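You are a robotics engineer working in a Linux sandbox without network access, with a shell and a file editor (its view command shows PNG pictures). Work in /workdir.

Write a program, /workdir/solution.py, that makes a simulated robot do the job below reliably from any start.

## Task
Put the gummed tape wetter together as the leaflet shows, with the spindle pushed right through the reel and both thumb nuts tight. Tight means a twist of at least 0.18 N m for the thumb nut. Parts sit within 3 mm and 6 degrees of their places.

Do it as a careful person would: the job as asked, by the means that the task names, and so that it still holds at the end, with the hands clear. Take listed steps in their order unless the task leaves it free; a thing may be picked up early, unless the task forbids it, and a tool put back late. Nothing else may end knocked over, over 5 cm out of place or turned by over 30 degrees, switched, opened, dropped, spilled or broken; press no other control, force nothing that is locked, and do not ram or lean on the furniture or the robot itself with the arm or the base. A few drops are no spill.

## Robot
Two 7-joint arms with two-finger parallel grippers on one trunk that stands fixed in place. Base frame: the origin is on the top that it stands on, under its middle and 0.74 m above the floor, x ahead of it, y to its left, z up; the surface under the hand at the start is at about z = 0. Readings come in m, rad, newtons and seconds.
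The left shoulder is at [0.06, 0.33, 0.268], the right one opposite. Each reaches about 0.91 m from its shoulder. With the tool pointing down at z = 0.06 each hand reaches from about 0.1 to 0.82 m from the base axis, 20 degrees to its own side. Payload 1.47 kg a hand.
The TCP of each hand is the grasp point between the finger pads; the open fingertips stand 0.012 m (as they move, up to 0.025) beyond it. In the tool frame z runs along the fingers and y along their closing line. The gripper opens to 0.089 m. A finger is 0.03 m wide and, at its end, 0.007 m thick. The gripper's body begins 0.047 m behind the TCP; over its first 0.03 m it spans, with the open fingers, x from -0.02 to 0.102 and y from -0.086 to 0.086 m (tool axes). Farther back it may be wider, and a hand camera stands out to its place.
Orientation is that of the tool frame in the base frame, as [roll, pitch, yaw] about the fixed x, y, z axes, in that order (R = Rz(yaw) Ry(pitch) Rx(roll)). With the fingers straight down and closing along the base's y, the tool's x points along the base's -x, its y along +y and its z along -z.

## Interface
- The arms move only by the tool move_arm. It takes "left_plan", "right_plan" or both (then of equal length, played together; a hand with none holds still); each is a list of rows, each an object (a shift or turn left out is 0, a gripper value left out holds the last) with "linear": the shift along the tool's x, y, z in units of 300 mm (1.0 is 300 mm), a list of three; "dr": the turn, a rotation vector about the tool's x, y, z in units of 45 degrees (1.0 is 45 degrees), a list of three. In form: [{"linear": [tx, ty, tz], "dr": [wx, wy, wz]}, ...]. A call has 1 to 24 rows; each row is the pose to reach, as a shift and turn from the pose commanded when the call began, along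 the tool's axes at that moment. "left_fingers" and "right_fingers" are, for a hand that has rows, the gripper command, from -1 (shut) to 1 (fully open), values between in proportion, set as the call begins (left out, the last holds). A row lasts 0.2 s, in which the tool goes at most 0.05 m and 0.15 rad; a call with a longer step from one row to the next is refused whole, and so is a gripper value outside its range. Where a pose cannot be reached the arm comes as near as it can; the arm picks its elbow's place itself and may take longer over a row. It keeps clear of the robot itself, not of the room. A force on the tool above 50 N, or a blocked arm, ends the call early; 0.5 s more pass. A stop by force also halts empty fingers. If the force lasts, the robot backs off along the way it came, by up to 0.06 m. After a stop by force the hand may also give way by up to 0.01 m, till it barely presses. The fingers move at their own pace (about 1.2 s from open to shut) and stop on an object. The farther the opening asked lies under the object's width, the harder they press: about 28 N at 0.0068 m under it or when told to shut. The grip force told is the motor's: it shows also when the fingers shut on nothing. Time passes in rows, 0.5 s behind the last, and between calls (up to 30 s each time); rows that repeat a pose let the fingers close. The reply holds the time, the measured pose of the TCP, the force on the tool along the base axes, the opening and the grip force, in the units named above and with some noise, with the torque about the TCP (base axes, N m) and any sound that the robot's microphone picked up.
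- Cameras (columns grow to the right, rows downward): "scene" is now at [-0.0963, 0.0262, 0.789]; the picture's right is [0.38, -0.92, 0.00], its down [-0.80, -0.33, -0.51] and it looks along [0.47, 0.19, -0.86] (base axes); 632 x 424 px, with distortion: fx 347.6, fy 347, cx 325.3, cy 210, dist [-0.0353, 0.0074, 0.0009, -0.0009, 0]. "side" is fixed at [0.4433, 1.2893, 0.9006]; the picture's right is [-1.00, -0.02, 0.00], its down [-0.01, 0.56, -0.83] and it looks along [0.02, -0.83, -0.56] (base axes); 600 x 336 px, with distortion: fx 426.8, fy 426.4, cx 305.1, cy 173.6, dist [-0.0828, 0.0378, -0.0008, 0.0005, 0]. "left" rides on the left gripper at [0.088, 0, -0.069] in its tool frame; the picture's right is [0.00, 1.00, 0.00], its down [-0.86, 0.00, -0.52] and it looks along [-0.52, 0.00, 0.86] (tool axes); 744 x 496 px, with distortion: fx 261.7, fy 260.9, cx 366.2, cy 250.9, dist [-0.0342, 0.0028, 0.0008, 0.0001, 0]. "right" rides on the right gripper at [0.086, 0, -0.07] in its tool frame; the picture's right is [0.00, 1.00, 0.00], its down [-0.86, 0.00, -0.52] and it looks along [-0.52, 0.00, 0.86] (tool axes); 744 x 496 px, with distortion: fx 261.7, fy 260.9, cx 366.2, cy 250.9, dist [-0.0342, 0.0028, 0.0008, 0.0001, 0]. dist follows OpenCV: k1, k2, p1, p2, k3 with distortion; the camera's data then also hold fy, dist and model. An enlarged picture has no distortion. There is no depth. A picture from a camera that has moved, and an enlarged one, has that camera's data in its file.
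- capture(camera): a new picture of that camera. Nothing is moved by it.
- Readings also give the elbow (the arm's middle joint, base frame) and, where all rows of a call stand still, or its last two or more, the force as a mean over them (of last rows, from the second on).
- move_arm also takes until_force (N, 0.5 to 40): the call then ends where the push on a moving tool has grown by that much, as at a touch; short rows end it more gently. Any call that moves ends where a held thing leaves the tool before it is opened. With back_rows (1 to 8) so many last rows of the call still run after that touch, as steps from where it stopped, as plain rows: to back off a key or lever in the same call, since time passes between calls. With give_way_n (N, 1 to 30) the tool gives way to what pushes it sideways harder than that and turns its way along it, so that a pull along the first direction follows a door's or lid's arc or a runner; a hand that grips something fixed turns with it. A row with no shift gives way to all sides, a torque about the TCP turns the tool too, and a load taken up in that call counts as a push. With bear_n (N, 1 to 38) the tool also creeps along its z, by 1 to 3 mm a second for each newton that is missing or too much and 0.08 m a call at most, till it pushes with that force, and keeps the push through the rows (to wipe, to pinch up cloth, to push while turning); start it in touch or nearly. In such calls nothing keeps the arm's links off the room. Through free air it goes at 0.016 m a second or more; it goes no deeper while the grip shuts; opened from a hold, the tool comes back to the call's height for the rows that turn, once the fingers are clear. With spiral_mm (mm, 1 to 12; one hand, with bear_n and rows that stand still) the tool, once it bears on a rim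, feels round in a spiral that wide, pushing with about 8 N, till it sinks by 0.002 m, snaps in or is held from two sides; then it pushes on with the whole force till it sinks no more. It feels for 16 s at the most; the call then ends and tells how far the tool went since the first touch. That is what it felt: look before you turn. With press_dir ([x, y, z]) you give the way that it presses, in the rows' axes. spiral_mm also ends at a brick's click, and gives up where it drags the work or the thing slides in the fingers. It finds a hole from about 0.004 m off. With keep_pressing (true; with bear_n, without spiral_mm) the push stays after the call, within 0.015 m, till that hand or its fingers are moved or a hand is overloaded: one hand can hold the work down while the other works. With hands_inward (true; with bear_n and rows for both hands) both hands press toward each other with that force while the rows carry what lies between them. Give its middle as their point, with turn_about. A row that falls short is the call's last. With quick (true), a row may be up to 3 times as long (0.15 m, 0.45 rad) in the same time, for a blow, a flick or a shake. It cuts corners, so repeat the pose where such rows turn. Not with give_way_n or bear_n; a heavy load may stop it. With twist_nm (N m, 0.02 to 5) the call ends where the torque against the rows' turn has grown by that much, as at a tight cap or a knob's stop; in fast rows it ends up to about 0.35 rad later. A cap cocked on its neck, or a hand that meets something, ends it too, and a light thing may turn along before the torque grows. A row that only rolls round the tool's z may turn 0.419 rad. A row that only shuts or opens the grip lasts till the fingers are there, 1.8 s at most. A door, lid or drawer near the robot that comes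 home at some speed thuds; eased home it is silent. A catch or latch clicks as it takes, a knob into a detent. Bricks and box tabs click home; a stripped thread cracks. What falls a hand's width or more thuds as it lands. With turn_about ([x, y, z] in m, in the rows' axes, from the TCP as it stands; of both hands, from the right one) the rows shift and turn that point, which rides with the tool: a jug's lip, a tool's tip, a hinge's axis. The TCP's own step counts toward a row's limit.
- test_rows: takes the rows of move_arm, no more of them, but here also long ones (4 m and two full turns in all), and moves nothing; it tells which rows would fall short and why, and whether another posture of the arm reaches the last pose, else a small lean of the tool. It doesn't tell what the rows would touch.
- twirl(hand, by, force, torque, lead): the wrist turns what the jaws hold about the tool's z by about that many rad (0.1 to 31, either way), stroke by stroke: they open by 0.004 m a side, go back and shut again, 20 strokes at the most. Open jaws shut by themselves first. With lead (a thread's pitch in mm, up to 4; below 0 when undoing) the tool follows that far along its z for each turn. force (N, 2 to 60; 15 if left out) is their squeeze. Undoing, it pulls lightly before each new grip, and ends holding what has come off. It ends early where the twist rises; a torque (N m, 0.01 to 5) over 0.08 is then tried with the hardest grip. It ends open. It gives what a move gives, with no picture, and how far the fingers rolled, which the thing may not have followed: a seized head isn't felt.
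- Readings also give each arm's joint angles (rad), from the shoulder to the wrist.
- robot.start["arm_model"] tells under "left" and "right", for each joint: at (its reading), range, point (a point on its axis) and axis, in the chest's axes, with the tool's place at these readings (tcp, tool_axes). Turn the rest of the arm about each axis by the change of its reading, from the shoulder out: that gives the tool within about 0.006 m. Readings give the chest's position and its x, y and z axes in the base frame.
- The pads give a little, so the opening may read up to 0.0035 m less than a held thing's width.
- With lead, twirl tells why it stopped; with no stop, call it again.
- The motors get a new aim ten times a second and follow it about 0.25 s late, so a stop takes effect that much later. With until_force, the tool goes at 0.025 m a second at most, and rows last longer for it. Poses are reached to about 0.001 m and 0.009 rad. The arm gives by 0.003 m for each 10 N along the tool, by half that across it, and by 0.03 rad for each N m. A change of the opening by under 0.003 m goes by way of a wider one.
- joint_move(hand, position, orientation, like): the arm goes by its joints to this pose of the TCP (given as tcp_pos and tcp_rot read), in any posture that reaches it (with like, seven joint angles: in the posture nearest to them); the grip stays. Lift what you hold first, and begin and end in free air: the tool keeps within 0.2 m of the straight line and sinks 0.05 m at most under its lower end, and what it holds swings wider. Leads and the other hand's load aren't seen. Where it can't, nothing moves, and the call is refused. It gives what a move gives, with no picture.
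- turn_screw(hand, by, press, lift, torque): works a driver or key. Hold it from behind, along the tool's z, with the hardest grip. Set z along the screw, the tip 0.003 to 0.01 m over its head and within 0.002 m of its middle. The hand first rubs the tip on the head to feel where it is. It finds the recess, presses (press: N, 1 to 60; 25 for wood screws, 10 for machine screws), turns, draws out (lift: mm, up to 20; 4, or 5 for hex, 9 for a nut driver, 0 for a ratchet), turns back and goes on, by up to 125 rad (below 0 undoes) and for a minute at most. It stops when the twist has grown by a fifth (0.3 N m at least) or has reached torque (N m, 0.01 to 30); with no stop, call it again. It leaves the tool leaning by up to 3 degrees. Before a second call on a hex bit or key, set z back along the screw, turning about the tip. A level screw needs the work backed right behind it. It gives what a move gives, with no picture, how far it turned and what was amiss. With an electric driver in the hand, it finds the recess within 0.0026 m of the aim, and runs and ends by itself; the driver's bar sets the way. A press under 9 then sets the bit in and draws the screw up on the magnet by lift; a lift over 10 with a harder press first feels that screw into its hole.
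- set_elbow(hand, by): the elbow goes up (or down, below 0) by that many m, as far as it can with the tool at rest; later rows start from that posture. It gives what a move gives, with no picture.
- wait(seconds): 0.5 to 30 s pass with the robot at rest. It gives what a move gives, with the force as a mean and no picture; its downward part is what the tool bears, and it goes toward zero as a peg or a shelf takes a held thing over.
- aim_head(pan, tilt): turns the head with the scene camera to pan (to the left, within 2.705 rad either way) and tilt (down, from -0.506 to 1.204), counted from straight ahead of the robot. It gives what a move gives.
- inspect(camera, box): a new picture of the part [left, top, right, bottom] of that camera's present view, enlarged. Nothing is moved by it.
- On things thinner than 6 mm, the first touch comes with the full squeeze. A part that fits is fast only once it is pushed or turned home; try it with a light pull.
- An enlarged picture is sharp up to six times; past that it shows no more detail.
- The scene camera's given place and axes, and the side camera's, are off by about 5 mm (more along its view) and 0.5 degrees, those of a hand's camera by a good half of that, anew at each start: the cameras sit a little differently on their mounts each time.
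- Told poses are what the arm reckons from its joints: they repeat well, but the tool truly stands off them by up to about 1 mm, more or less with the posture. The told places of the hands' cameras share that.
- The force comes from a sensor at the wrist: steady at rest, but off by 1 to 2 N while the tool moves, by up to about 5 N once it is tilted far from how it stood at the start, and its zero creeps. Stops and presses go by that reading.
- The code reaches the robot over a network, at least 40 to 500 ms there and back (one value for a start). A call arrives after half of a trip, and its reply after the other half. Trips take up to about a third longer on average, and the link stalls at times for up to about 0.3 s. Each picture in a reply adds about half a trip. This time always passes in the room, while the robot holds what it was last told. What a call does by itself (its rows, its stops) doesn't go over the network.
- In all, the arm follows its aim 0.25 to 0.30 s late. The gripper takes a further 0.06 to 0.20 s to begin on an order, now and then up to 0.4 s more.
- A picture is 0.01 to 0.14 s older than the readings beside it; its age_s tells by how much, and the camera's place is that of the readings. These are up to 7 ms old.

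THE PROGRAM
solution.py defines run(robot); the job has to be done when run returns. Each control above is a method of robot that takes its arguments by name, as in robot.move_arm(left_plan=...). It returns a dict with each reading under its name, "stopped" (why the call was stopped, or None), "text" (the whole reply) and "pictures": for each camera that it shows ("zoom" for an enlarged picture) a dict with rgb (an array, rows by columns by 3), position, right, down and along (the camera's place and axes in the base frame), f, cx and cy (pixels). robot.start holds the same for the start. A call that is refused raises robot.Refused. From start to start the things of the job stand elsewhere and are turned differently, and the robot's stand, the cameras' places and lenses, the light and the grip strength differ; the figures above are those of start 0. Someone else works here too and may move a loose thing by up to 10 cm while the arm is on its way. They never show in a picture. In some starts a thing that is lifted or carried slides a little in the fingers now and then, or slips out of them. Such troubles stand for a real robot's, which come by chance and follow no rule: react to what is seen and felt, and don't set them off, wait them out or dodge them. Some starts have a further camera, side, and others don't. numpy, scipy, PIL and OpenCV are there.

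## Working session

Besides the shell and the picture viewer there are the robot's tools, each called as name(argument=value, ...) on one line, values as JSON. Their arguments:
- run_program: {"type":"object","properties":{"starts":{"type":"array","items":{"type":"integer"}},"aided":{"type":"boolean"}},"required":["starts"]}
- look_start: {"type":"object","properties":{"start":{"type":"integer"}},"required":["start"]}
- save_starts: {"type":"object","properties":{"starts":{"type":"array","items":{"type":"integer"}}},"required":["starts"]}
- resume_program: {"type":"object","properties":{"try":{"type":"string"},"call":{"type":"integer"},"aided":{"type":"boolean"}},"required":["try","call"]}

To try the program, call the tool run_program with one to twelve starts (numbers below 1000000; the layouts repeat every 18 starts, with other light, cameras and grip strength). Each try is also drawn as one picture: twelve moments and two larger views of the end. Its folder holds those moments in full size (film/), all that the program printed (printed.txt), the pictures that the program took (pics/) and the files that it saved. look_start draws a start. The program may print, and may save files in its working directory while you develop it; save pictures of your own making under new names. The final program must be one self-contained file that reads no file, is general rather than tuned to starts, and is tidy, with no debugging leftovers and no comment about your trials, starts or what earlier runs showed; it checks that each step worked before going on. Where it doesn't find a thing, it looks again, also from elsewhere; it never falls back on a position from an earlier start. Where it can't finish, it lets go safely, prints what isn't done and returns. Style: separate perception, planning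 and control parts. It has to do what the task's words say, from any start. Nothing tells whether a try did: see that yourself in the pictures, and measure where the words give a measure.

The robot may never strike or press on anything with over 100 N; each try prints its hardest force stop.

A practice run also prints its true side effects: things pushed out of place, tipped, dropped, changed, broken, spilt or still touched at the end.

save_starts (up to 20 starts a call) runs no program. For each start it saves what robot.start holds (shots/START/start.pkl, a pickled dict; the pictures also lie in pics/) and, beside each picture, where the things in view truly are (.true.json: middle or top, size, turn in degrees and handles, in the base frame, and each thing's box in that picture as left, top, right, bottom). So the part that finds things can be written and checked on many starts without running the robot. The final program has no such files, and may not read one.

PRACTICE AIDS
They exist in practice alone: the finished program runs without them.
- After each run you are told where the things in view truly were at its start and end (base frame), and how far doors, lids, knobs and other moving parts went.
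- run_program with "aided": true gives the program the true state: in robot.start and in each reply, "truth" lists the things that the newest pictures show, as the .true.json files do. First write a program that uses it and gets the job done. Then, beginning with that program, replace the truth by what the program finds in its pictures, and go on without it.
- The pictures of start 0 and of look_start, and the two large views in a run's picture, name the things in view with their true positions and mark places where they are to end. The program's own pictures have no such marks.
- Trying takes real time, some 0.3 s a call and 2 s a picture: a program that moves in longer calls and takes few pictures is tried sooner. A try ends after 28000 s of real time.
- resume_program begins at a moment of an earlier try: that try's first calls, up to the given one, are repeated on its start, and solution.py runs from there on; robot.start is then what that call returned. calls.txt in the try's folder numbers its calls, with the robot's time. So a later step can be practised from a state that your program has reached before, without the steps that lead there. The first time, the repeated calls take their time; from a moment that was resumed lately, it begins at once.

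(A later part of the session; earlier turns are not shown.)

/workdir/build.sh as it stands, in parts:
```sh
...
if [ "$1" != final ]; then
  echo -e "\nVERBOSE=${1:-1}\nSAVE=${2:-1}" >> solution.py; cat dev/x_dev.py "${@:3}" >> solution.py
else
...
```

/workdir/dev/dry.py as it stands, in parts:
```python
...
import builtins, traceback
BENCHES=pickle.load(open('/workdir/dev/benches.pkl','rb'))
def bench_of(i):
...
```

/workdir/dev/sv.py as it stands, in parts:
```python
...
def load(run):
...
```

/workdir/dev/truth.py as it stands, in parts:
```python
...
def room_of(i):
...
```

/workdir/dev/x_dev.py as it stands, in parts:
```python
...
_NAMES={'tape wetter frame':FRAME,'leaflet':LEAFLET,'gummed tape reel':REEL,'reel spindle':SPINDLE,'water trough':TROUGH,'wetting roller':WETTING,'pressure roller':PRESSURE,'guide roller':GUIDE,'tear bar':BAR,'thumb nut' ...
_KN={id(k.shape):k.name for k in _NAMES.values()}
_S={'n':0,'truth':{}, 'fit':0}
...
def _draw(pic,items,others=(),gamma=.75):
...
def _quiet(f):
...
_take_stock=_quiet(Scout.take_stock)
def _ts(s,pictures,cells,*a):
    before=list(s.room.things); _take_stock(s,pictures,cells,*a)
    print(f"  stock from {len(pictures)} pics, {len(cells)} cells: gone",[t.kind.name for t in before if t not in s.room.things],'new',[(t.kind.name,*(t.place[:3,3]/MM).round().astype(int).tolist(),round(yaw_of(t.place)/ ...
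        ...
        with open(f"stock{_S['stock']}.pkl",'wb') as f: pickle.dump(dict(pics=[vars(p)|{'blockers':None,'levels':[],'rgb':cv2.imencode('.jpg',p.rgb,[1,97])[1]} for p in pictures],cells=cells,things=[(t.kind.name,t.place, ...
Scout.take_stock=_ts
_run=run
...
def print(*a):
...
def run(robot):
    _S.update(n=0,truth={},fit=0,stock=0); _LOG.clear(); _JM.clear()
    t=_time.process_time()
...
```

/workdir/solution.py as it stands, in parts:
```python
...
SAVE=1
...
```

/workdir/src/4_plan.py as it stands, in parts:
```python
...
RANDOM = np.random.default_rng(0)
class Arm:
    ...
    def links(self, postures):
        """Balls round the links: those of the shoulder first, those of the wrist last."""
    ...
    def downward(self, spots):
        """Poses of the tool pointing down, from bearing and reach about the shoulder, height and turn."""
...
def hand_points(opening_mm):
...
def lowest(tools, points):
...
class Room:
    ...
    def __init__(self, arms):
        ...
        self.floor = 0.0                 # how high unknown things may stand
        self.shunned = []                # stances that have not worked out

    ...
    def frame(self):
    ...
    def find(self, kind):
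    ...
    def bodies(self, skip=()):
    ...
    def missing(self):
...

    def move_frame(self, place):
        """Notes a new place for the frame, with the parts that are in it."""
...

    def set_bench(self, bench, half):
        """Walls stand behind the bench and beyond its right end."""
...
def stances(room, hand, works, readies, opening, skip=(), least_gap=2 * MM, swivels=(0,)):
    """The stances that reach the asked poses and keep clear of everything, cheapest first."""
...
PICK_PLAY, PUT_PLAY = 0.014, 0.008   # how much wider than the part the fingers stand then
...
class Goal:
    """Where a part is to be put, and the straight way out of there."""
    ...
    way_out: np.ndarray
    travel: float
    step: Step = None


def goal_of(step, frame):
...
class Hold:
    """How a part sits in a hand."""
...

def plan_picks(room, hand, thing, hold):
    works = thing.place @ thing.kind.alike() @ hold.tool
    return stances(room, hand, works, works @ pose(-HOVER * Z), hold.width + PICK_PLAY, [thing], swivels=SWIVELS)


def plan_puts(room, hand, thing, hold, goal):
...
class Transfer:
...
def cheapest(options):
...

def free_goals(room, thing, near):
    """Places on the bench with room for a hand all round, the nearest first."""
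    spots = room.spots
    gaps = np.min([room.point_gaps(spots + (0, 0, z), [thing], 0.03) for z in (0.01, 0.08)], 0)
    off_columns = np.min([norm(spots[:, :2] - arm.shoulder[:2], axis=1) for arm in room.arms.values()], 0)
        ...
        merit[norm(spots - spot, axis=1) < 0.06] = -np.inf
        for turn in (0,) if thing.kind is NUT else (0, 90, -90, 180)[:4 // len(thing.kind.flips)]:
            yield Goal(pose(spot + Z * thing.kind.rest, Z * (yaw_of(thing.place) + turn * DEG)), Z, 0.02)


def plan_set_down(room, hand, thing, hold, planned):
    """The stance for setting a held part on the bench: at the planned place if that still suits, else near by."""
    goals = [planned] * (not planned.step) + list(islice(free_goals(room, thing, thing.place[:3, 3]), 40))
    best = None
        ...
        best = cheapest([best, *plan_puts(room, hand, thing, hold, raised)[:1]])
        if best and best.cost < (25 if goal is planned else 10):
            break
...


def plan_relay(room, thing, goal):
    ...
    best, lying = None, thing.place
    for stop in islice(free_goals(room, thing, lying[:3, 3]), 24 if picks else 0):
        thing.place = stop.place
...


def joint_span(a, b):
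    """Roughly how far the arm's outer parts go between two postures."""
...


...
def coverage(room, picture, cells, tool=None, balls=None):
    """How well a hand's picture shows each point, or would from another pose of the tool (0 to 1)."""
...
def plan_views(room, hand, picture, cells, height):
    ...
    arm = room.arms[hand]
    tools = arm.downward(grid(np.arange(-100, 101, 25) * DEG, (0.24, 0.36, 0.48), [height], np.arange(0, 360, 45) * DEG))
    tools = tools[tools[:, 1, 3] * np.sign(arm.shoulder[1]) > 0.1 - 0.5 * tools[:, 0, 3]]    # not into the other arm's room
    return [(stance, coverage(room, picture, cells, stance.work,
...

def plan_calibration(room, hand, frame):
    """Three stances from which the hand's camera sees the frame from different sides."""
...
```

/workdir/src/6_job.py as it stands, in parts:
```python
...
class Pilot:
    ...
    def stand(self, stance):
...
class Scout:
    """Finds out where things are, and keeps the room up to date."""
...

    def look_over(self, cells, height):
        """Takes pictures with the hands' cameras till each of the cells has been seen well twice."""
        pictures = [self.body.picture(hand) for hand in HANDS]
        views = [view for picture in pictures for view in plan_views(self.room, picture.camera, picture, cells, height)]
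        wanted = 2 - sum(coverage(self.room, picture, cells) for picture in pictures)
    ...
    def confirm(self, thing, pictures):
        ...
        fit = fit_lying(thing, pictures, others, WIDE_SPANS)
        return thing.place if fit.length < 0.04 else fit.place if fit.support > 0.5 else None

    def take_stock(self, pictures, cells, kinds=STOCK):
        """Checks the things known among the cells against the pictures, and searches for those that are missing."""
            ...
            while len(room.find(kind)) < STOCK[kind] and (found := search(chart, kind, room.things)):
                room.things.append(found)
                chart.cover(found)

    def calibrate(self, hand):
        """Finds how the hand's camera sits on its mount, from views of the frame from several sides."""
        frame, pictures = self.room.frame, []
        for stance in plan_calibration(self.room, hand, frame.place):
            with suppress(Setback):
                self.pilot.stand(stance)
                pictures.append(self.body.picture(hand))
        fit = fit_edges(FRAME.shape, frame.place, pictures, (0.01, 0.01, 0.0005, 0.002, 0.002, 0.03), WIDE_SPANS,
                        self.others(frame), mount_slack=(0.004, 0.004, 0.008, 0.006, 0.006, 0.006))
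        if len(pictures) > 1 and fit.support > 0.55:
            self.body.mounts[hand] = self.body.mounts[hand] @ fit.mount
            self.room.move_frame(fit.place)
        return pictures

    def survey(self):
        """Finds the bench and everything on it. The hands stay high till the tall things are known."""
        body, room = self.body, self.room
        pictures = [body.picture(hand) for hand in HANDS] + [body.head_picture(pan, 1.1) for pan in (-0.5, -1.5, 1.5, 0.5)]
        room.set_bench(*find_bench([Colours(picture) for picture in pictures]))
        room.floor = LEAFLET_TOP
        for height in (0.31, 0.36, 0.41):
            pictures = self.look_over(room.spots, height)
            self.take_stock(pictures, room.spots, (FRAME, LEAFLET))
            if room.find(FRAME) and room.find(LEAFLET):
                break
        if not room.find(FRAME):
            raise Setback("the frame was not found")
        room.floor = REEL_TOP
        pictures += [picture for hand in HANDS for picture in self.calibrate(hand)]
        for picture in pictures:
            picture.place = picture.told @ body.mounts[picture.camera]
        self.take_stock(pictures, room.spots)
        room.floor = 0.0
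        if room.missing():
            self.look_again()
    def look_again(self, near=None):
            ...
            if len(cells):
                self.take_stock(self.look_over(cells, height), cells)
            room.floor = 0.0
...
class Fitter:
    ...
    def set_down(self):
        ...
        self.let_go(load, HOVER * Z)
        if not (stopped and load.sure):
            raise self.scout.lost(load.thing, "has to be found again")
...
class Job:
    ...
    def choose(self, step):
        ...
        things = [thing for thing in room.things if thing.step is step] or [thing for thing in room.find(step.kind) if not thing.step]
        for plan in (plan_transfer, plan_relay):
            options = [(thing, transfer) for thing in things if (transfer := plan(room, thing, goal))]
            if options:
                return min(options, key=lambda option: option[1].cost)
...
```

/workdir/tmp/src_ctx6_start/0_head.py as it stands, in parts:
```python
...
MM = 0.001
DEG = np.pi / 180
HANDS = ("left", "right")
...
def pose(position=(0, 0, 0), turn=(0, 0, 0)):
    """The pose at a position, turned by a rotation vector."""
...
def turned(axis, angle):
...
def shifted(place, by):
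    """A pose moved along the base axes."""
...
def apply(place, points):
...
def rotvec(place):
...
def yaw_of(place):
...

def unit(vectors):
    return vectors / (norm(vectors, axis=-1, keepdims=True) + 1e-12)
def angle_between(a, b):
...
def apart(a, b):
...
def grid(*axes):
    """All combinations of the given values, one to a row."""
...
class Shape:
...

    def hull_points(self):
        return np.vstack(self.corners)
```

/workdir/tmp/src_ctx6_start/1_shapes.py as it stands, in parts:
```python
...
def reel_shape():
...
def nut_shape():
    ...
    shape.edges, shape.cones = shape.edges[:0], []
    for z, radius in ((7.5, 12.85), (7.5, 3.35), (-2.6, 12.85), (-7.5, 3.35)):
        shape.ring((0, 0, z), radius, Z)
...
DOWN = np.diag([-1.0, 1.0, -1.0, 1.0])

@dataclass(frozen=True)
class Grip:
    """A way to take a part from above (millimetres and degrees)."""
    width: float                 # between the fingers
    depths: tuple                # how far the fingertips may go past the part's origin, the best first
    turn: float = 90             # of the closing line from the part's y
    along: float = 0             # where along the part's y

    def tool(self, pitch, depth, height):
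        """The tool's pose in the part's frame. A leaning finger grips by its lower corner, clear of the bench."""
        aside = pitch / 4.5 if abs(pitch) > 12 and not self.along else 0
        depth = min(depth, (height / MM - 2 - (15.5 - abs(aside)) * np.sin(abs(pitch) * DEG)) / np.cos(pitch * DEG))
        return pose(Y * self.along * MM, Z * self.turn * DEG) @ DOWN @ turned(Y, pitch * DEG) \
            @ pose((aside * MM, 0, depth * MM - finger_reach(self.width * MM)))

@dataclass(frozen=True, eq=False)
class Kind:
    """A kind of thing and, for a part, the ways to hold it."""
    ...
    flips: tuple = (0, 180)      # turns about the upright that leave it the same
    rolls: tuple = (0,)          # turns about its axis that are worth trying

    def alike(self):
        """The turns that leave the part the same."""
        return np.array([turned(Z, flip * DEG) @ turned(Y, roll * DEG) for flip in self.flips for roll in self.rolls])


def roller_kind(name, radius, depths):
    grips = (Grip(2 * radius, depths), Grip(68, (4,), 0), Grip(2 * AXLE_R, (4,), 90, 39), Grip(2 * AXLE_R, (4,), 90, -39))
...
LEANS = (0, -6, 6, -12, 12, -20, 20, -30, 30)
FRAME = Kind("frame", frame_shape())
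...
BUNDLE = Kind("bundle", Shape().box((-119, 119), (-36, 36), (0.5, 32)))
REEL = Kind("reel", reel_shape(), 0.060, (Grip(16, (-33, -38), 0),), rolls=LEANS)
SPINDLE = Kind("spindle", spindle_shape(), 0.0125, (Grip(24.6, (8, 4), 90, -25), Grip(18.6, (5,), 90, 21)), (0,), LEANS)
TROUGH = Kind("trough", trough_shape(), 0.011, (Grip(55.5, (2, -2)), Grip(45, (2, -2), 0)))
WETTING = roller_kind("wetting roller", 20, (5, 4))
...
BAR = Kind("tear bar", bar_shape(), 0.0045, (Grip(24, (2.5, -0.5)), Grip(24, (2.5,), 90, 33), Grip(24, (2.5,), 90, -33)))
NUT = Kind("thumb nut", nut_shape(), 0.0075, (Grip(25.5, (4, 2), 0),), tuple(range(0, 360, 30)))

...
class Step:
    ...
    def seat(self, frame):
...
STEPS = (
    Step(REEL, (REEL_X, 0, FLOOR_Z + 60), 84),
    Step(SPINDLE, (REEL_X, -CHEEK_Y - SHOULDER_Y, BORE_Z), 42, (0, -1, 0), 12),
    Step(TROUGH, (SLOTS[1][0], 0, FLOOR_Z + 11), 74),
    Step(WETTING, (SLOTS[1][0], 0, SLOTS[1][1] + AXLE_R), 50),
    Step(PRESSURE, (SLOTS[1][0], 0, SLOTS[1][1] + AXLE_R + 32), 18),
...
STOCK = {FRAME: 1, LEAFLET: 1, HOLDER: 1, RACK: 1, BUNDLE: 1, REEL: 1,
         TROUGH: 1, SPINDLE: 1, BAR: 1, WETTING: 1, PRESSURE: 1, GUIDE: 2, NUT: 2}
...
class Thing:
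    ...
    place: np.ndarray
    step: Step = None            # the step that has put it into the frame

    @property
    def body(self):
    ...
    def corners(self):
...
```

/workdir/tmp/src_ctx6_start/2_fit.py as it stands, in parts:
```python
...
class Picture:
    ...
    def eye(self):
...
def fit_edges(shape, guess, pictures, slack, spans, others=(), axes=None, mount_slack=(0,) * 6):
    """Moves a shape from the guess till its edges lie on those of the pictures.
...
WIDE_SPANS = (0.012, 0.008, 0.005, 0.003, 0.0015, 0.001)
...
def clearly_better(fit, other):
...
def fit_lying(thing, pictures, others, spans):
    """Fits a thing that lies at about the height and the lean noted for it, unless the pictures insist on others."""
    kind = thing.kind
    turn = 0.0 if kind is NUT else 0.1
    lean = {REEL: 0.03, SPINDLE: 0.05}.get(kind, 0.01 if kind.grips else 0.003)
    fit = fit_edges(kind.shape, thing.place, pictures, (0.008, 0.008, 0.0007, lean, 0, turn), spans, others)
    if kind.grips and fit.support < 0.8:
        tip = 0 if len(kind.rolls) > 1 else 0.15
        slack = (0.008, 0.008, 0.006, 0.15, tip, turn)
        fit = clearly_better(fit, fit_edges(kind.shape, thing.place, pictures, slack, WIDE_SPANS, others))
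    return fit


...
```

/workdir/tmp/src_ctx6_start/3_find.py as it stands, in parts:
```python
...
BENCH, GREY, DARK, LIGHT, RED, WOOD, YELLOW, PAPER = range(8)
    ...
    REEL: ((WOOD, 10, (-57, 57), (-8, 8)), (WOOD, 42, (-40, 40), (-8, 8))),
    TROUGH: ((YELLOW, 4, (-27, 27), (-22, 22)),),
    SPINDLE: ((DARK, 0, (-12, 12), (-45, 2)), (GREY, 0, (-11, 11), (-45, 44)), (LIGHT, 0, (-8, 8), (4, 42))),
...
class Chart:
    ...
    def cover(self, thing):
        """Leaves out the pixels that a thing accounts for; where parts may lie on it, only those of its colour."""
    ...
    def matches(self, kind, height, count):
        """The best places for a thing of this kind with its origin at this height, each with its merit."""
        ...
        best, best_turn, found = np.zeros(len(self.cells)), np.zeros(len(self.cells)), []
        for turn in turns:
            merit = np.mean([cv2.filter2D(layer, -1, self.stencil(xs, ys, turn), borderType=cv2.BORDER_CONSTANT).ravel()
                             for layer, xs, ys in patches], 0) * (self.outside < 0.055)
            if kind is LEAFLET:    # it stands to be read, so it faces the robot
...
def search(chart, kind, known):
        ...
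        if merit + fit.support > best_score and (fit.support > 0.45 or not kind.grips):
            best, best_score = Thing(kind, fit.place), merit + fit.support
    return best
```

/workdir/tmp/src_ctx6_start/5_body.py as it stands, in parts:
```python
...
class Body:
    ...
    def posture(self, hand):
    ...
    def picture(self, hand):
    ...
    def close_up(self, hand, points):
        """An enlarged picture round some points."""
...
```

```bash
cd /workdir; cp -r src tmp/src_026; python - <<'E'
def sub(f,a,b):
    s=open(f).read(); assert s.count(a)==1,(f,a,s.count(a)); open(f,'w').write(s.replace(a,b))
H,S,F,D,P,B,J=['src/'+n for n in ('0_head.py','1_shapes.py','2_fit.py','3_find.py','4_plan.py','5_body.py','6_job.py')]
# ---- geometry
sub(H,'''def unit(vectors):''','''def levelled(place):
    """A pose laid flat on the bench."""
    return pose((*place[:2, 3], 0), Z * yaw_of(place))


def unit(vectors):''')
sub(H,'''    def hull_points(self):
        return np.vstack(self.corners)
''','''    def hull_points(self):
        return np.vstack(self.corners)

    def resting(self, place):
        """A pose raised or lowered till the body stands on the bench."""
        return shifted(place, -Z * apply(place, self.hull_points())[:, 2].min())
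''')
# ---- shapes
sub(S,"((7.5, 12.85), (7.5, 3.35), (-2.6, 12.85), (-7.5, 3.35))","((7.5, 12.85), (7.5, 3.35), (-2.6, 12.85), (-7.5, 7.1), (-7.5, 3.35))")
sub(S,'''    along: float = 0             # where along the part's y

''','''    along: float = 0             # where along the part's y
    across: float = 0            # where along the part's x

''')
sub(S,"return pose(Y * self.along * MM, Z * self.turn * DEG)","return pose((self.across * MM, self.along * MM, 0), Z * self.turn * DEG)")
sub(S,'''@dataclass(frozen=True, eq=False)
class Kind:''','''@dataclass(frozen=True)
class Fall:
    """A way to lie after a fall: tipped by so many degrees about the closing line of the grip that rights the part."""
    angle: float
    grip: Grip

    def tipped(self, less=0):
        return turned(turned(Z, self.grip.turn * DEG)[:3, 1], (self.angle - less) * DEG)


@dataclass(frozen=True, eq=False)
class Kind:''')
sub(S,'''    rolls: tuple = (0,)          # turns about its axis that are worth trying
''','''    rolls: tuple = (0,)          # turns about its axis that are worth trying
    falls: tuple = ()

    @property
    def axis(self):
        """The axis about which the part is round, or zero."""
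        return Y * (len(self.rolls) > 1) + Z * (len(self.flips) > 2)
''')
sub(S,'''REEL = Kind("reel", reel_shape(), 0.060, (Grip(16, (-33, -38), 0),), rolls=LEANS)
''','''REEL = Kind("reel", reel_shape(), 0.060, (Grip(16, (-33, -38), 0),), rolls=LEANS,
            falls=(Fall(90, Grip(51, (-5.5,), across=34.5)),))    # the corner of one finger goes into the bore
FLAT_REEL = Kind("reel", REEL.shape)
''')
sub(S,'''(Grip(55.5, (2, -2)), Grip(45, (2, -2), 0)))''','''(Grip(55.5, (2, -2)), Grip(45, (2, -2), 0)),
              falls=(Fall(90, Grip(55.5, (0,))), Fall(90, Grip(45, (0,), 0)), Fall(180, Grip(45, (2,), 0))))''')
sub(S,'''tuple(range(0, 360, 30)))''','''tuple(range(0, 360, 30)),
           falls=(Fall(90, Grip(25.5, (3,), 0, across=2)), Fall(180, Grip(25.5, (3,), 0))))''')
sub(S,'''    step: Step = None            # the step that has put it into the frame
''','''    step: Step = None            # the step that has put it into the frame
    fall: Fall = None            # how it lies, if not the right way up
''')
# ---- fit
sub(F,'''    kind = thing.kind
    turn = 0.0 if kind is NUT else 0.1
    lean = {REEL: 0.03, SPINDLE: 0.05}.get(kind, 0.01 if kind.grips else 0.003)
    fit = fit_edges(kind.shape, thing.place, pictures, (0.008, 0.008, 0.0007, lean, 0, turn), spans, others)
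    if kind.grips and fit.support < 0.8:
        tip = 0 if len(kind.rolls) > 1 else 0.15
        slack = (0.008, 0.008, 0.006, 0.15, tip, turn)
        fit = clearly_better(fit, fit_edges(kind.shape, thing.place, pictures, slack, WIDE_SPANS, others))
    return fit
''','''    kind, upright = thing.kind, abs(thing.place[2, :3]) > 0.75

    def fit_within(rise, lean, spans):
        slack = np.r_[np.where(upright, rise, 0.008), np.where(upright, 0.1, lean) * (1 - kind.axis)]
        return fit_edges(kind.shape, thing.place, pictures, slack, spans, others)

    fit = fit_within(0.0007, {REEL: 0.03, SPINDLE: 0.05}.get(kind, 0.01 if kind.grips else 0.003), spans)
    return clearly_better(fit, fit_within(0.006, 0.15, WIDE_SPANS)) if kind.grips and fit.support < 0.8 else fit
''')
# ---- find
sub(D,'''    TROUGH: ((YELLOW''','''    FLAT_REEL: ((WOOD, 8, (-52, 52), (-52, 52)),),
    TROUGH: ((YELLOW''')
sub(D,"best, best_score = Thing(kind, fit.place), merit + fit.support","best, best_score = Thing(kind, fit.place if kind.grips else levelled(fit.place)), merit + fit.support")
s=open(D).read()+'''

def suspects(chart, kind):
    """Poses at any height at which the colours alone suggest a part of this kind, each with its merit."""
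    found = [match for height in np.arange(0.008, 0.12, 0.012) for match in chart.matches(kind, height, 2)]
    return found + (chart.matches(FLAT_REEL, 0.008, 2) if kind is REEL else [])


def ways_to_lie(kind, near):
    """Things of a kind round a pose: level or askew, the right way up or fallen over."""
    for fall in (None, *kind.falls):
        lie = fall.tipped() if fall else np.eye(4)
        round_from_above = abs(lie[2, :3] @ kind.axis) > 0.9
        tilts = [axis * sign * 30 * DEG for axis in (X, Y) if not axis @ kind.axis for sign in (-1, 1)]
        for turn in (0,) if round_from_above else np.arange(0, 360 if fall or kind is SPINDLE else 180, 45):
            place = near @ turned(Z, turn * DEG)
            yield Thing(kind, kind.shape.resting(place @ lie), fall=fall)
            if near[2, 3] > 0.015:
                yield from (Thing(kind, place @ lie @ pose(turn=tilt), fall=fall) for tilt in (0 * X, *tilts))


def identify(kind, near, pictures, others):
    """The part that close pictures show at about a pose, however it lies, or None."""
    slack = np.r_[0.008, 0.008, 0.008, 0.25 * (1 - kind.axis)]

    def refined(thing, spans):
        fit = fit_edges(kind.shape, thing.place, pictures, slack, spans, others)
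        thing.place = fit.place
        sunk = max(0, -thing.corners()[:, 2].min() - 1.5 * MM)
        return fit.support * min(1, fit.length / 0.08) - 50 * sunk - 0.06 * bool(thing.fall), thing

    rough = sorted((refined(thing, WIDE_SPANS[:4]) for thing in ways_to_lie(kind, near)), key=lambda found: -found[0])
    score, best = max((refined(thing, WIDE_SPANS[2:]) for _, thing in rough[:8]), key=lambda found: found[0])
    print("   identify", kind.name, round(score, 2), best.place[:3, 3], best.place[2, :3], best.fall)  # DEV
    return best if score > 0.52 else None
'''
open(D,'w').write(s)
# ---- plan
sub(P,'''def plan_picks(room, hand, thing, hold):
    works = thing.place @ thing.kind.alike() @ hold.tool
''','''def plan_picks(room, hand, thing, hold, turns=None):
    works = thing.place @ (thing.kind.alike() if turns is None else turns) @ hold.tool
''')
sub(P,'''def free_goals(room, thing, near):
    """Places on the bench with room for a hand all round, the nearest first."""
    spots = room.spots
''','''def free_goals(room, thing, lie=None):
    """Places on the bench with room for a hand all round, the nearest first; upright unless a lie is given."""
    spots, near = room.spots, thing.place[:3, 3]
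    if lie is None:
        lie = pose(Z * thing.kind.rest, Z * yaw_of(thing.place))
        turns = (0,) if thing.kind is NUT else (0, 90, -90, 180)[:4 // len(thing.kind.flips)]
    else:
        turns = range(0, 360, 60)
''')
sub(P,'''        for turn in (0,) if thing.kind is NUT else (0, 90, -90, 180)[:4 // len(thing.kind.flips)]:
            yield Goal(pose(spot + Z * thing.kind.rest, Z * (yaw_of(thing.place) + turn * DEG)), Z, 0.02)
''','''        for turn in turns:
            yield Goal(pose(spot, Z * turn * DEG) @ lie, Z, 0.02, lie=lie if len(turns) > 4 else None)
''')
sub(P,'''    travel: float
    step: Step = None
''','''    travel: float
    step: Step = None
    lie: np.ndarray = None       # for a part that is being righted, how it is to lie
''')
sub(P,"free_goals(room, thing, thing.place[:3, 3]), 40","free_goals(room, thing, planned.lie), 40")
sub(P,"free_goals(room, thing, lying[:3, 3]), 24","free_goals(room, thing), 24")
sub(P,"if best and best.cost < (25 if goal is planned else 10):","if best and best.cost < (35 if goal is planned else 10):")
sub(P,'''def joint_span(a, b):''','''def plan_righting(room, thing):
    """A transfer that turns a fallen part back by a right angle: the hand leans one way to take it, the other to leave it."""
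    fall, grip, options = thing.fall, thing.fall.grip, []
    spins = np.array([turned(Z, spin * DEG) for spin in range(0, 360, 30)])
    turns = [turn for turn in inv(fall.tipped()) @ spins @ fall.tipped()
             if abs(rotvec(turn) @ thing.kind.axis) > norm(rotvec(turn)) - 0.01 or np.allclose(turn, thing.kind.alike()[-1])]
    for lean, flip in product((45, -45) if thing.kind is REEL else (33, -33, 45, -45, 57, -57), (0, 180)):
        tool = inv(fall.tipped()) @ grip.tool(lean, grip.depths[0], thing.place[2, 3]) @ turned(Z, flip * DEG)
        lie = thing.kind.shape.resting(fall.tipped(90))
        drop = max(0, 1.5 * MM - lowest((lie @ tool)[None], hand_points(round(grip.width + PUT_PLAY / MM)))[0])
        hold = Hold(tool, grip.width * MM, drop / MM)
        for hand in HANDS if drop < 0.008 else ():
            picks = plan_picks(room, hand, thing, hold, np.array(turns))[:4]
            for goal in islice(free_goals(room, thing, shifted(lie, drop * Z)), 24 if picks else 0):
                puts = plan_puts(room, hand, thing, hold, goal)[:2]
                options += [Transfer(hold, pick, put, goal) for pick, put in product(picks, puts)]
    return cheapest(options)


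def joint_span(a, b):''')
sub(P,'''    tools = arm.downward(grid(np.arange(-100, 101, 25) * DEG, (0.24, 0.36, 0.48), [height], np.arange(0, 360, 45) * DEG))
''','''    spots = grid(np.arange(-100, 101, 25) * DEG, (0.24, 0.36, 0.48), [height], np.arange(0, 360, 45) * DEG)
    tools = arm.downward(spots + RANDOM.uniform(-1, 1, 4) * (0.2, 0.02, 0, 0.4))
''')
sub(P,'''        self.shunned = [] ''','''        self.ghosts = []                 # things that were suspected, but not borne out by a close look
        self.shunned = [] ''')
# ---- job
sub(J,'''    def look_over(self, cells, height):
        """Takes pictures with the hands' cameras till each of the cells has been seen well twice."""
        pictures = [self.body.picture(hand) for hand in HANDS]
''','''    def look_over(self, cells, height):
        """Takes pictures with the hands' cameras till each of the cells has been seen well twice."""
        pictures = [self.body.picture(hand) for hand in HANDS]
''')
sub(J,"return thing.place if fit.length < 0.04 else fit.place if fit.support > 0.5 else None",
"""place = fit.place if thing.kind.grips else levelled(fit.place)
        return thing.place if fit.length < 0.04 else place if fit.support > 0.5 else None""")
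sub(J,'''                room.things.append(found)
                chart.cover(found)
''','''                room.things.append(found)
                chart.cover(found)
        return chart

    def examine(self, kind, near):
        """Takes close pictures of a place from two sides, and notes the part that lies there, if one does."""
        room, spot, pictures = self.room, near[:3, 3], []
        ball = spot + grid(*[(-0.6, 0.6)] * 3) * np.ptp(kind.shape.hull_points(), axis=0).max()
        views = [view for hand in HANDS for view in plan_close_views(room, hand, self.body.wide[hand], spot)]
        for _ in range(5):
            if views and len(pictures) < 2:
                stance, _ = views.pop(best_view(views, spot, pictures, self.body.posture))
                with suppress(Setback):
                    self.pilot.stand(stance)
                    pictures.append(self.body.close_up(stance.hand, ball))
        thing = identify(kind, near, pictures, room.bodies())
        if thing:
            thing.step = room.step_at(thing)
            room.things.append(thing)
        else:
            room.ghosts.append(Thing(kind, near))
        return thing

    def find_strays(self, pictures, cells):
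        """Searches for the missing parts, which may have fallen anywhere and anyhow."""
        room = self.room
        chart = self.take_stock(pictures, cells, [kind for kind in STOCK if not kind.grips])
        for kind in filter(lambda kind: kind.grips, room.missing()):
            usual = search(chart, kind, room.things)
            found = suspects(chart, kind) + ([(1.0, usual.place)] if usual else [])
            for _ in range(3):
                merit, near = max(((merit - room.doubt(kind, place), place) for merit, place in found), key=lambda s: s[0])
                if kind in room.missing() and merit > 0.25:
                    print("   suspect", kind.name, round(merit, 2), near[:3, 3])  # DEV
                    self.examine(kind, near)
                    found = [(merit * (apart(place, near) > 0.035), place) for merit, place in found]
''')
sub(J,'''        fit = fit_edges(FRAME.shape, frame.place, pictures, (0.01, 0.01, 0.0005, 0.002, 0.002, 0.03), WIDE_SPANS,
''','''        fit = fit_edges(FRAME.shape, levelled(frame.place), pictures, (0.01, 0.01, 0.0003, 0.002, 0.002, 0.03), WIDE_SPANS,
''')
sub(J,"self.take_stock(self.look_over(cells, height), cells)","self.find_strays(self.look_over(cells, height), cells)")
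sub(J,'''        for plan in (plan_transfer, plan_relay):
            options = [(thing, transfer) for thing in things if (transfer := plan(room, thing, goal))]
''','''        for plan in (plan_transfer, plan_relay, plan_righting):
            options = [(thing, transfer) for thing in things
                       if bool(thing.fall) == (plan is plan_righting) and (transfer := plan(room, thing, goal))]
''')
sub(P,"def plan_righting(room, thing):","def plan_righting(room, thing, _goal):")
sub(J,"if not (stopped and load.sure):","if load.thing.fall or not (stopped and load.sure):")
sub(P,'''    def move_frame(self, place):''','''    def doubt(self, kind, place):
        return 0.2 * sum(ghost.kind is kind and apart(ghost.place, place) < 0.035 for ghost in self.ghosts)

    def step_at(self, thing):
        """The step into whose seat a part has found its way by itself, if any."""
        for step in STEPS:
            if step.kind is thing.kind and not thing.fall and all(other.step is not step for other in self.things):
                offset = apply(inv(step.seat(self.frame.place)), thing.place[:3, 3]) / MM
                if norm(offset - np.clip(offset @ step.way_out, 0, step.travel) * np.array(step.way_out)) < 4:
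                    return step
        return None

    def move_frame(self, place):''')
sub(P,'''def plan_calibration(''','''def plan_close_views(room, hand, picture, spot):
    """Stances from which the hand's camera shows a spot from near by, each with the camera's place."""
    arm, camera = room.arms[hand], apply(inv(picture.tool), picture.eye)
    tools = np.array([pose((*spot[:2], room.floor + height), Z * turn * DEG) @ pose((ahead, aside, 0)) @ DOWN
                      for turn, ahead, aside, height in grid(range(0, 360, 30), (-0.12, -0.03), (-0.07, 0, 0.07), (0.04, 0.12))])
    return [(stance, apply(stance.work, camera)) for stance in stances(room, hand, tools, tools, 0.089, least_gap=0.015)
            if coverage(room, picture, np.array([spot + 0.005 * Z]), stance.work,
                        np.vstack([room.fixed, arm.links(stance.posture[None])[0, :-3]]))[0] > 0.3]


def best_view(views, spot, pictures, posture_of):
    """Which of the close views is cheap, near to the spot, and from another side than the pictures so far."""
    def cost(stance, eye):
        parallax = min([0.7, *(angle_between(eye - spot, picture.eye - spot) for picture in pictures)])
        return stance.cost + 2 * joint_span(stance.posture, posture_of(stance.hand)) + 25 * norm(eye - spot) - 15 * parallax
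    return np.argmin([cost(*view) for view in views])


def plan_calibration(''')
sub('dev/x_dev.py',"before=list(s.room.things); _take_stock(s,pictures,cells,*a)","before=list(s.room.things); chart=_take_stock(s,pictures,cells,*a)")
sub('dev/x_dev.py',"Scout.take_stock=_ts",'''    return chart
Scout.take_stock=_ts
search=_quiet(search)
_identify=_quiet(identify)
def identify(kind,near,pictures,others):
    t=_time.process_time(); r=_identify(kind,near,pictures,others); _S['id']=_S.get('id',0)+1
    tr=[(x['centre'],x['yaw'],x.get('tilt')) for x in _S.get('last',[]) if _NAMES.get(x['name']) is kind]
    print(f"  identify{_S['id']} {kind.name} {len(pictures)} pics cpu {_time.process_time()-t:.0f} truth {tr}")
    if SAVE and pictures:
        import pickle
        cv2.imwrite(f"id{_S['id']:02d}.jpg",np.hstack([cv2.resize(_draw(p,[(kind.shape,r.place)] if r else [],others),(600,400)) for p in pictures]))
        with open(f"id{_S['id']:02d}.pkl",'wb') as f: pickle.dump(dict(pics=[vars(p)|{'blockers':None,'levels':[],'rgb':cv2.imencode('.jpg',p.rgb,[1,97])[1]} for p in pictures],kind=kind.name,near=near,others=[(_KN[id(s)],p) for s,p in others],truth=tr),f)
    return r''')
sub('dev/x_dev.py',"_S.update(n=0,truth={},fit=0,stock=0)","_S.update(n=0,truth={},fit=0,stock=0,id=0)")
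E
cd dev; cat > t19.py <<'E'
from truth import *
B=pickle.load(open('benches.pkl','rb'))
for n in (0,5):
  room=room_of(n); room.set_bench(*B[n])
  for kind in (NUT,TROUGH,REEL):
    thing=room.find(kind)[0]; p0=thing.place
    for fall in kind.falls:
      for yaw in (0,100,200):
        at=p0 if kind is not REEL else room.find(TROUGH)[0].place@pose((0,0,0))
        if kind is REEL: at=next(free_goals(room,thing)).place
        thing.place=kind.shape.resting(pose(at[:3,3],Z*yaw*DEG)@fall.tipped()); thing.fall=fall
        t=time.time(); tr=plan_righting(room,thing,None)
        print(n,kind.name,fall.angle,fall.grip.width,yaw,thing.place[:3,3],round(time.time()-t,1),tr and (tr.pick.hand,round(tr.cost,1),round(tr.hold.cost,1),[round(np.degrees(np.arccos(-s.work[2,2]))) for s in (tr.pick,tr.put)],tr.goal.place[:3,3],tr.goal.place[2,:3],(inv(tr.hold.tool)[:3,3]/MM).round(1).tolist()))
    thing.place=p0; thing.fall=None
E
OMP_NUM_THREADS=1 timeout 550 python t19.py
```

```text
0 thumb nut 90 25.5 0 [0.249 0.314 0.013] 0.0 None
0 thumb nut 90 25.5 100 [0.249 0.314 0.013] 0.0 None
0 thumb nut 90 25.5 200 [0.249 0.314 0.013] 0.0 None
0 thumb nut 180 25.5 0 [0.249 0.314 0.008] 6.8 ('right', np.float64(30.8), np.float64(6.4), [57, 33], array([0.295, 0.142, 0.019]), array([-1.,  0.,  0.]), [-12.7, 0.0, 21.9])
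0 thumb nut 180 25.5 100 [0.249 0.314 0.008] 7.1 ('right', np.float64(30.9), np.float64(6.4), [57, 33], array([0.295, 0.142, 0.019]), array([-1.,  0.,  0.]), [-12.7, 0.0, 21.9])
0 thumb nut 180 25.5 200 [0.249 0.314 0.008] 7.2 ('right', np.float64(30.9), np.float64(6.4), [57, 33], array([0.295, 0.142, 0.019]), array([-1.,  0.,  0.]), [-12.7, 0.0, 21.9])
0 trough 90 55.5 0 [0.48  0.301 0.022] 8.0 ('left', np.float64(26.3), np.float64(4.4), [57, 33], array([0.449, 0.379, 0.015]), array([0., 0., 1.]), [-12.7, -0.0, 21.7])
0 trough 90 55.5 100 [0.48  0.301 0.022] 11.8 ('right', np.float64(27.4), np.float64(4.4), [57, 33], array([0.449, 0.379, 0.015]), array([0., 0., 1.]), [-12.7, -0.0, 21.7])
0 trough 90 55.5 200 [0.48  0.301 0.022] 0.6 None
0 trough 90 45 0 [0.48  0.301 0.028] 4.3 ('left', np.float64(39.5), np.float64(7.7), [45, 45], array([0.449, 0.379, 0.019]), array([0., 0., 1.]), [10.0, 0.0, 23.3])
0 trough 90 45 100 [0.48  0.301 0.028] 7.6 ('left', np.float64(26.6), np.float64(4.9), [57, 33], array([0.405, 0.335, 0.016]), array([0., 0., 1.]), [-12.7, 0.0, 23.3])
0 trough 90 45 200 [0.48  0.301 0.028] 14.5 ('right', np.float64(28.7), np.float64(4.9), [57, 33], array([0.468, 0.315, 0.016]), array([0., 0., 1.]), [-12.7, 0.0, 23.3])
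0 trough 180 45 0 [0.48  0.301 0.01 ] 15.7 ('right', np.float64(23.0), np.float64(1.0), [45, 45], array([0.468, 0.315, 0.029]), array([-1.,  0.,  0.]), [-10.0, 0.0, 21.3])
0 trough 180 45 100 [0.48  0.301 0.01 ] 10.1 ('left', np.float64(22.3), 0.0, [33, 57], array([0.512, 0.359, 0.028]), array([-1.,  0.,  0.]), [7.3, 0.0, 21.3])
0 trough 180 45 200 [0.48  0.301 0.01 ] 18.8 ('right', np.float64(23.3), np.float64(1.0), [45, 45], array([0.468, 0.315, 0.029]), array([-1.,  0.,  0.]), [-10.0, 0.0, 21.3])
0 reel 90 51 0 [0.687 0.575 0.008] 4.8 ('left', np.float64(20.9), 0.0, [45, 45], array([0.667, 0.638, 0.06 ]), array([0., 0., 1.]), [-10.0, 34.5, 27.9])
0 reel 90 51 100 [0.687 0.575 0.008] 4.7 ('left', np.float64(20.9), 0.0, [45, 45], array([0.667, 0.638, 0.06 ]), array([0., 0., 1.]), [-10.0, 34.5, 27.9])
0 reel 90 51 200 [0.687 0.575 0.008] 4.7 ('left', np.float64(20.9), 0.0, [45, 45], array([0.623, 0.595, 0.06 ]), array([0., 0., 1.]), [-10.0, 34.5, 27.9])
5 thumb nut 90 25.5 0 [ 0.428 -0.305  0.013] 0.0 None
5 thumb nut 90 25.5 100 [ 0.428 -0.305  0.013] 0.0 None
5 thumb nut 90 25.5 200 [ 0.428 -0.305  0.013] 0.0 None
5 thumb nut 180 25.5 0 [ 0.428 -0.305  0.008] 6.4 ('right', np.float64(34.6), np.float64(6.4), [57, 33], array([ 0.396, -0.518,  0.019]), array([-1.,  0.,  0.]), [-12.7, 0.0, 21.9])
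5 thumb nut 180 25.5 100 [ 0.428 -0.305  0.008] 6.4 ('right', np.float64(35.3), np.float64(6.4), [57, 33], array([ 0.524, -0.524,  0.019]), array([-1.,  0.,  0.]), [-12.7, 0.0, 21.9])
5 thumb nut 180 25.5 200 [ 0.428 -0.305  0.008] 6.4 ('right', np.float64(35.7), np.float64(6.4), [57, 33], array([ 0.396, -0.518,  0.019]), array([-1.,  0.,  0.]), [-12.7, 0.0, 21.9])
5 trough 90 55.5 0 [ 0.357 -0.339  0.022] 15.2 ('left', np.float64(32.7), np.float64(4.4), [57, 33], array([ 0.339, -0.237,  0.015]), array([0., 0., 1.]), [-12.7, -0.0, 21.7])
5 trough 90 55.5 100 [ 0.357 -0.339  0.022] 0.5 None
5 trough 90 55.5 200 [ 0.357 -0.339  0.022] 7.7 ('right', np.float64(28.3), np.float64(4.4), [57, 33], array([ 0.396, -0.518,  0.015]), array([0., 0., 1.]), [-12.7, -0.0, 21.7])
5 trough 90 45 0 [ 0.357 -0.339  0.028] 7.5 ('right', np.float64(31.1), np.float64(4.9), [57, 33], array([ 0.396, -0.518,  0.016]), array([0., 0., 1.]), [-12.7, 0.0, 23.3])
5 trough 90 45 100 [ 0.357 -0.339  0.028] 14.0 ('right', np.float64(31.8), np.float64(4.9), [57, 33], array([ 0.396, -0.518,  0.016]), array([0., 0., 1.]), [-12.7, 0.0, 23.3])
5 trough 90 45 200 [ 0.357 -0.339  0.028] 0.5 None
5 trough 180 45 0 [ 0.357 -0.339  0.01 ] 12.9 ('right', np.float64(23.5), 0.0, [33, 57], array([ 0.483, -0.479,  0.028]), array([-1.,  0.,  0.]), [7.3, 0.0, 21.3])
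5 trough 180 45 100 [ 0.357 -0.339  0.01 ] 18.7 ('right', np.float64(23.2), 0.0, [33, 57], array([ 0.483, -0.479,  0.028]), array([-1.,  0.,  0.]), [7.3, 0.0, 21.3])
5 trough 180 45 200 [ 0.357 -0.339  0.01 ] 10.6 ('right', np.float64(23.9), 0.0, [33, 57], array([ 0.483, -0.479,  0.028]), array([-1.,  0.,  0.]), [7.3, 0.0, 21.3])
5 reel 90 51 0 [0.327 0.17  0.008] 9.6 ('right', np.float64(21.7), 0.0, [45, 45], array([0.35 , 0.233, 0.06 ]), array([0., 0., 1.]), [-10.0, 34.5, 27.9])
5 reel 90 51 100 [0.327 0.17  0.008] 9.5 ('right', np.float64(21.3), 0.0, [45, 45], array([0.327, 0.17 , 0.06 ]), array([0., 0., 1.]), [-10.0, 34.5, 27.9])
5 reel 90 51 200 [0.327 0.17  0.008] 9.6 ('right', np.float64(21.3), 0.0, [45, 45], array([0.373, 0.296, 0.06 ]), array([0., 0., 1.]), [-10.0, 34.5, 27.9])
```

```bash
cd /workdir; ls; ls src dev tmp | head -100; wc -l src/*.py; cat build.sh
```

```text
build.sh
dev
pics
runs
shots
solution.py
src
start0
tmp
dev:
benches.pkl
benches.py
dry.py
e_exp.py
e_probe.py
e_refuse.py
e_spindle.py
lib.py
meas1.py
meas2.py
meas3.py
meas4.py
meas5.py
mont.py
replay.py
sv.py
t1.py
t10.py
t11.py
t12.py
t13.py
t14.py
t15.py
t16.py
t17.py
t18.py
t19.py
t2.py
t3.py
t4.py
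t5.py
t6.py
t7.py
t8.py
t9.py
truth.py
util.py
x_base.py
x_dev.py
x_head.py
x_survey.py
x_tw.py

src:
0_head.py
1_shapes.py
2_fit.py
3_find.py
4_plan.py
5_body.py
6_job.py

tmp:
a.png
a.txt
b.png
b.txt
d1.txt
d2.txt
layouts.txt
m.jpg
m.png
m0.png
m1.png
m2.png
s1.png
s2.png
s3.png
s4.png
s5.png
s6guide.png
s6press.png
s6wet.png
src_026
src_ctx6_start
   188 src/0_head.py
   245 src/1_shapes.py
   224 src/2_fit.py
   227 src/3_find.py
   648 src/4_plan.py
   121 src/5_body.py
   542 src/6_job.py
  2195 total
#!/bin/bash
# build.sh [final | VERBOSE SAVE [extra files]]
cd /workdir
cat src/*.py > solution.py
if [ "$1" != final ]; then
  echo -e "\nVERBOSE=${1:-1}\nSAVE=${2:-1}" >> solution.py; cat dev/x_dev.py "${@:3}" >> solution.py
else
  sed -i '/# DEV$/d' solution.py
fi
python -c "import ast;ast.parse(open('solution.py').read())" && wc -l solution.py
```

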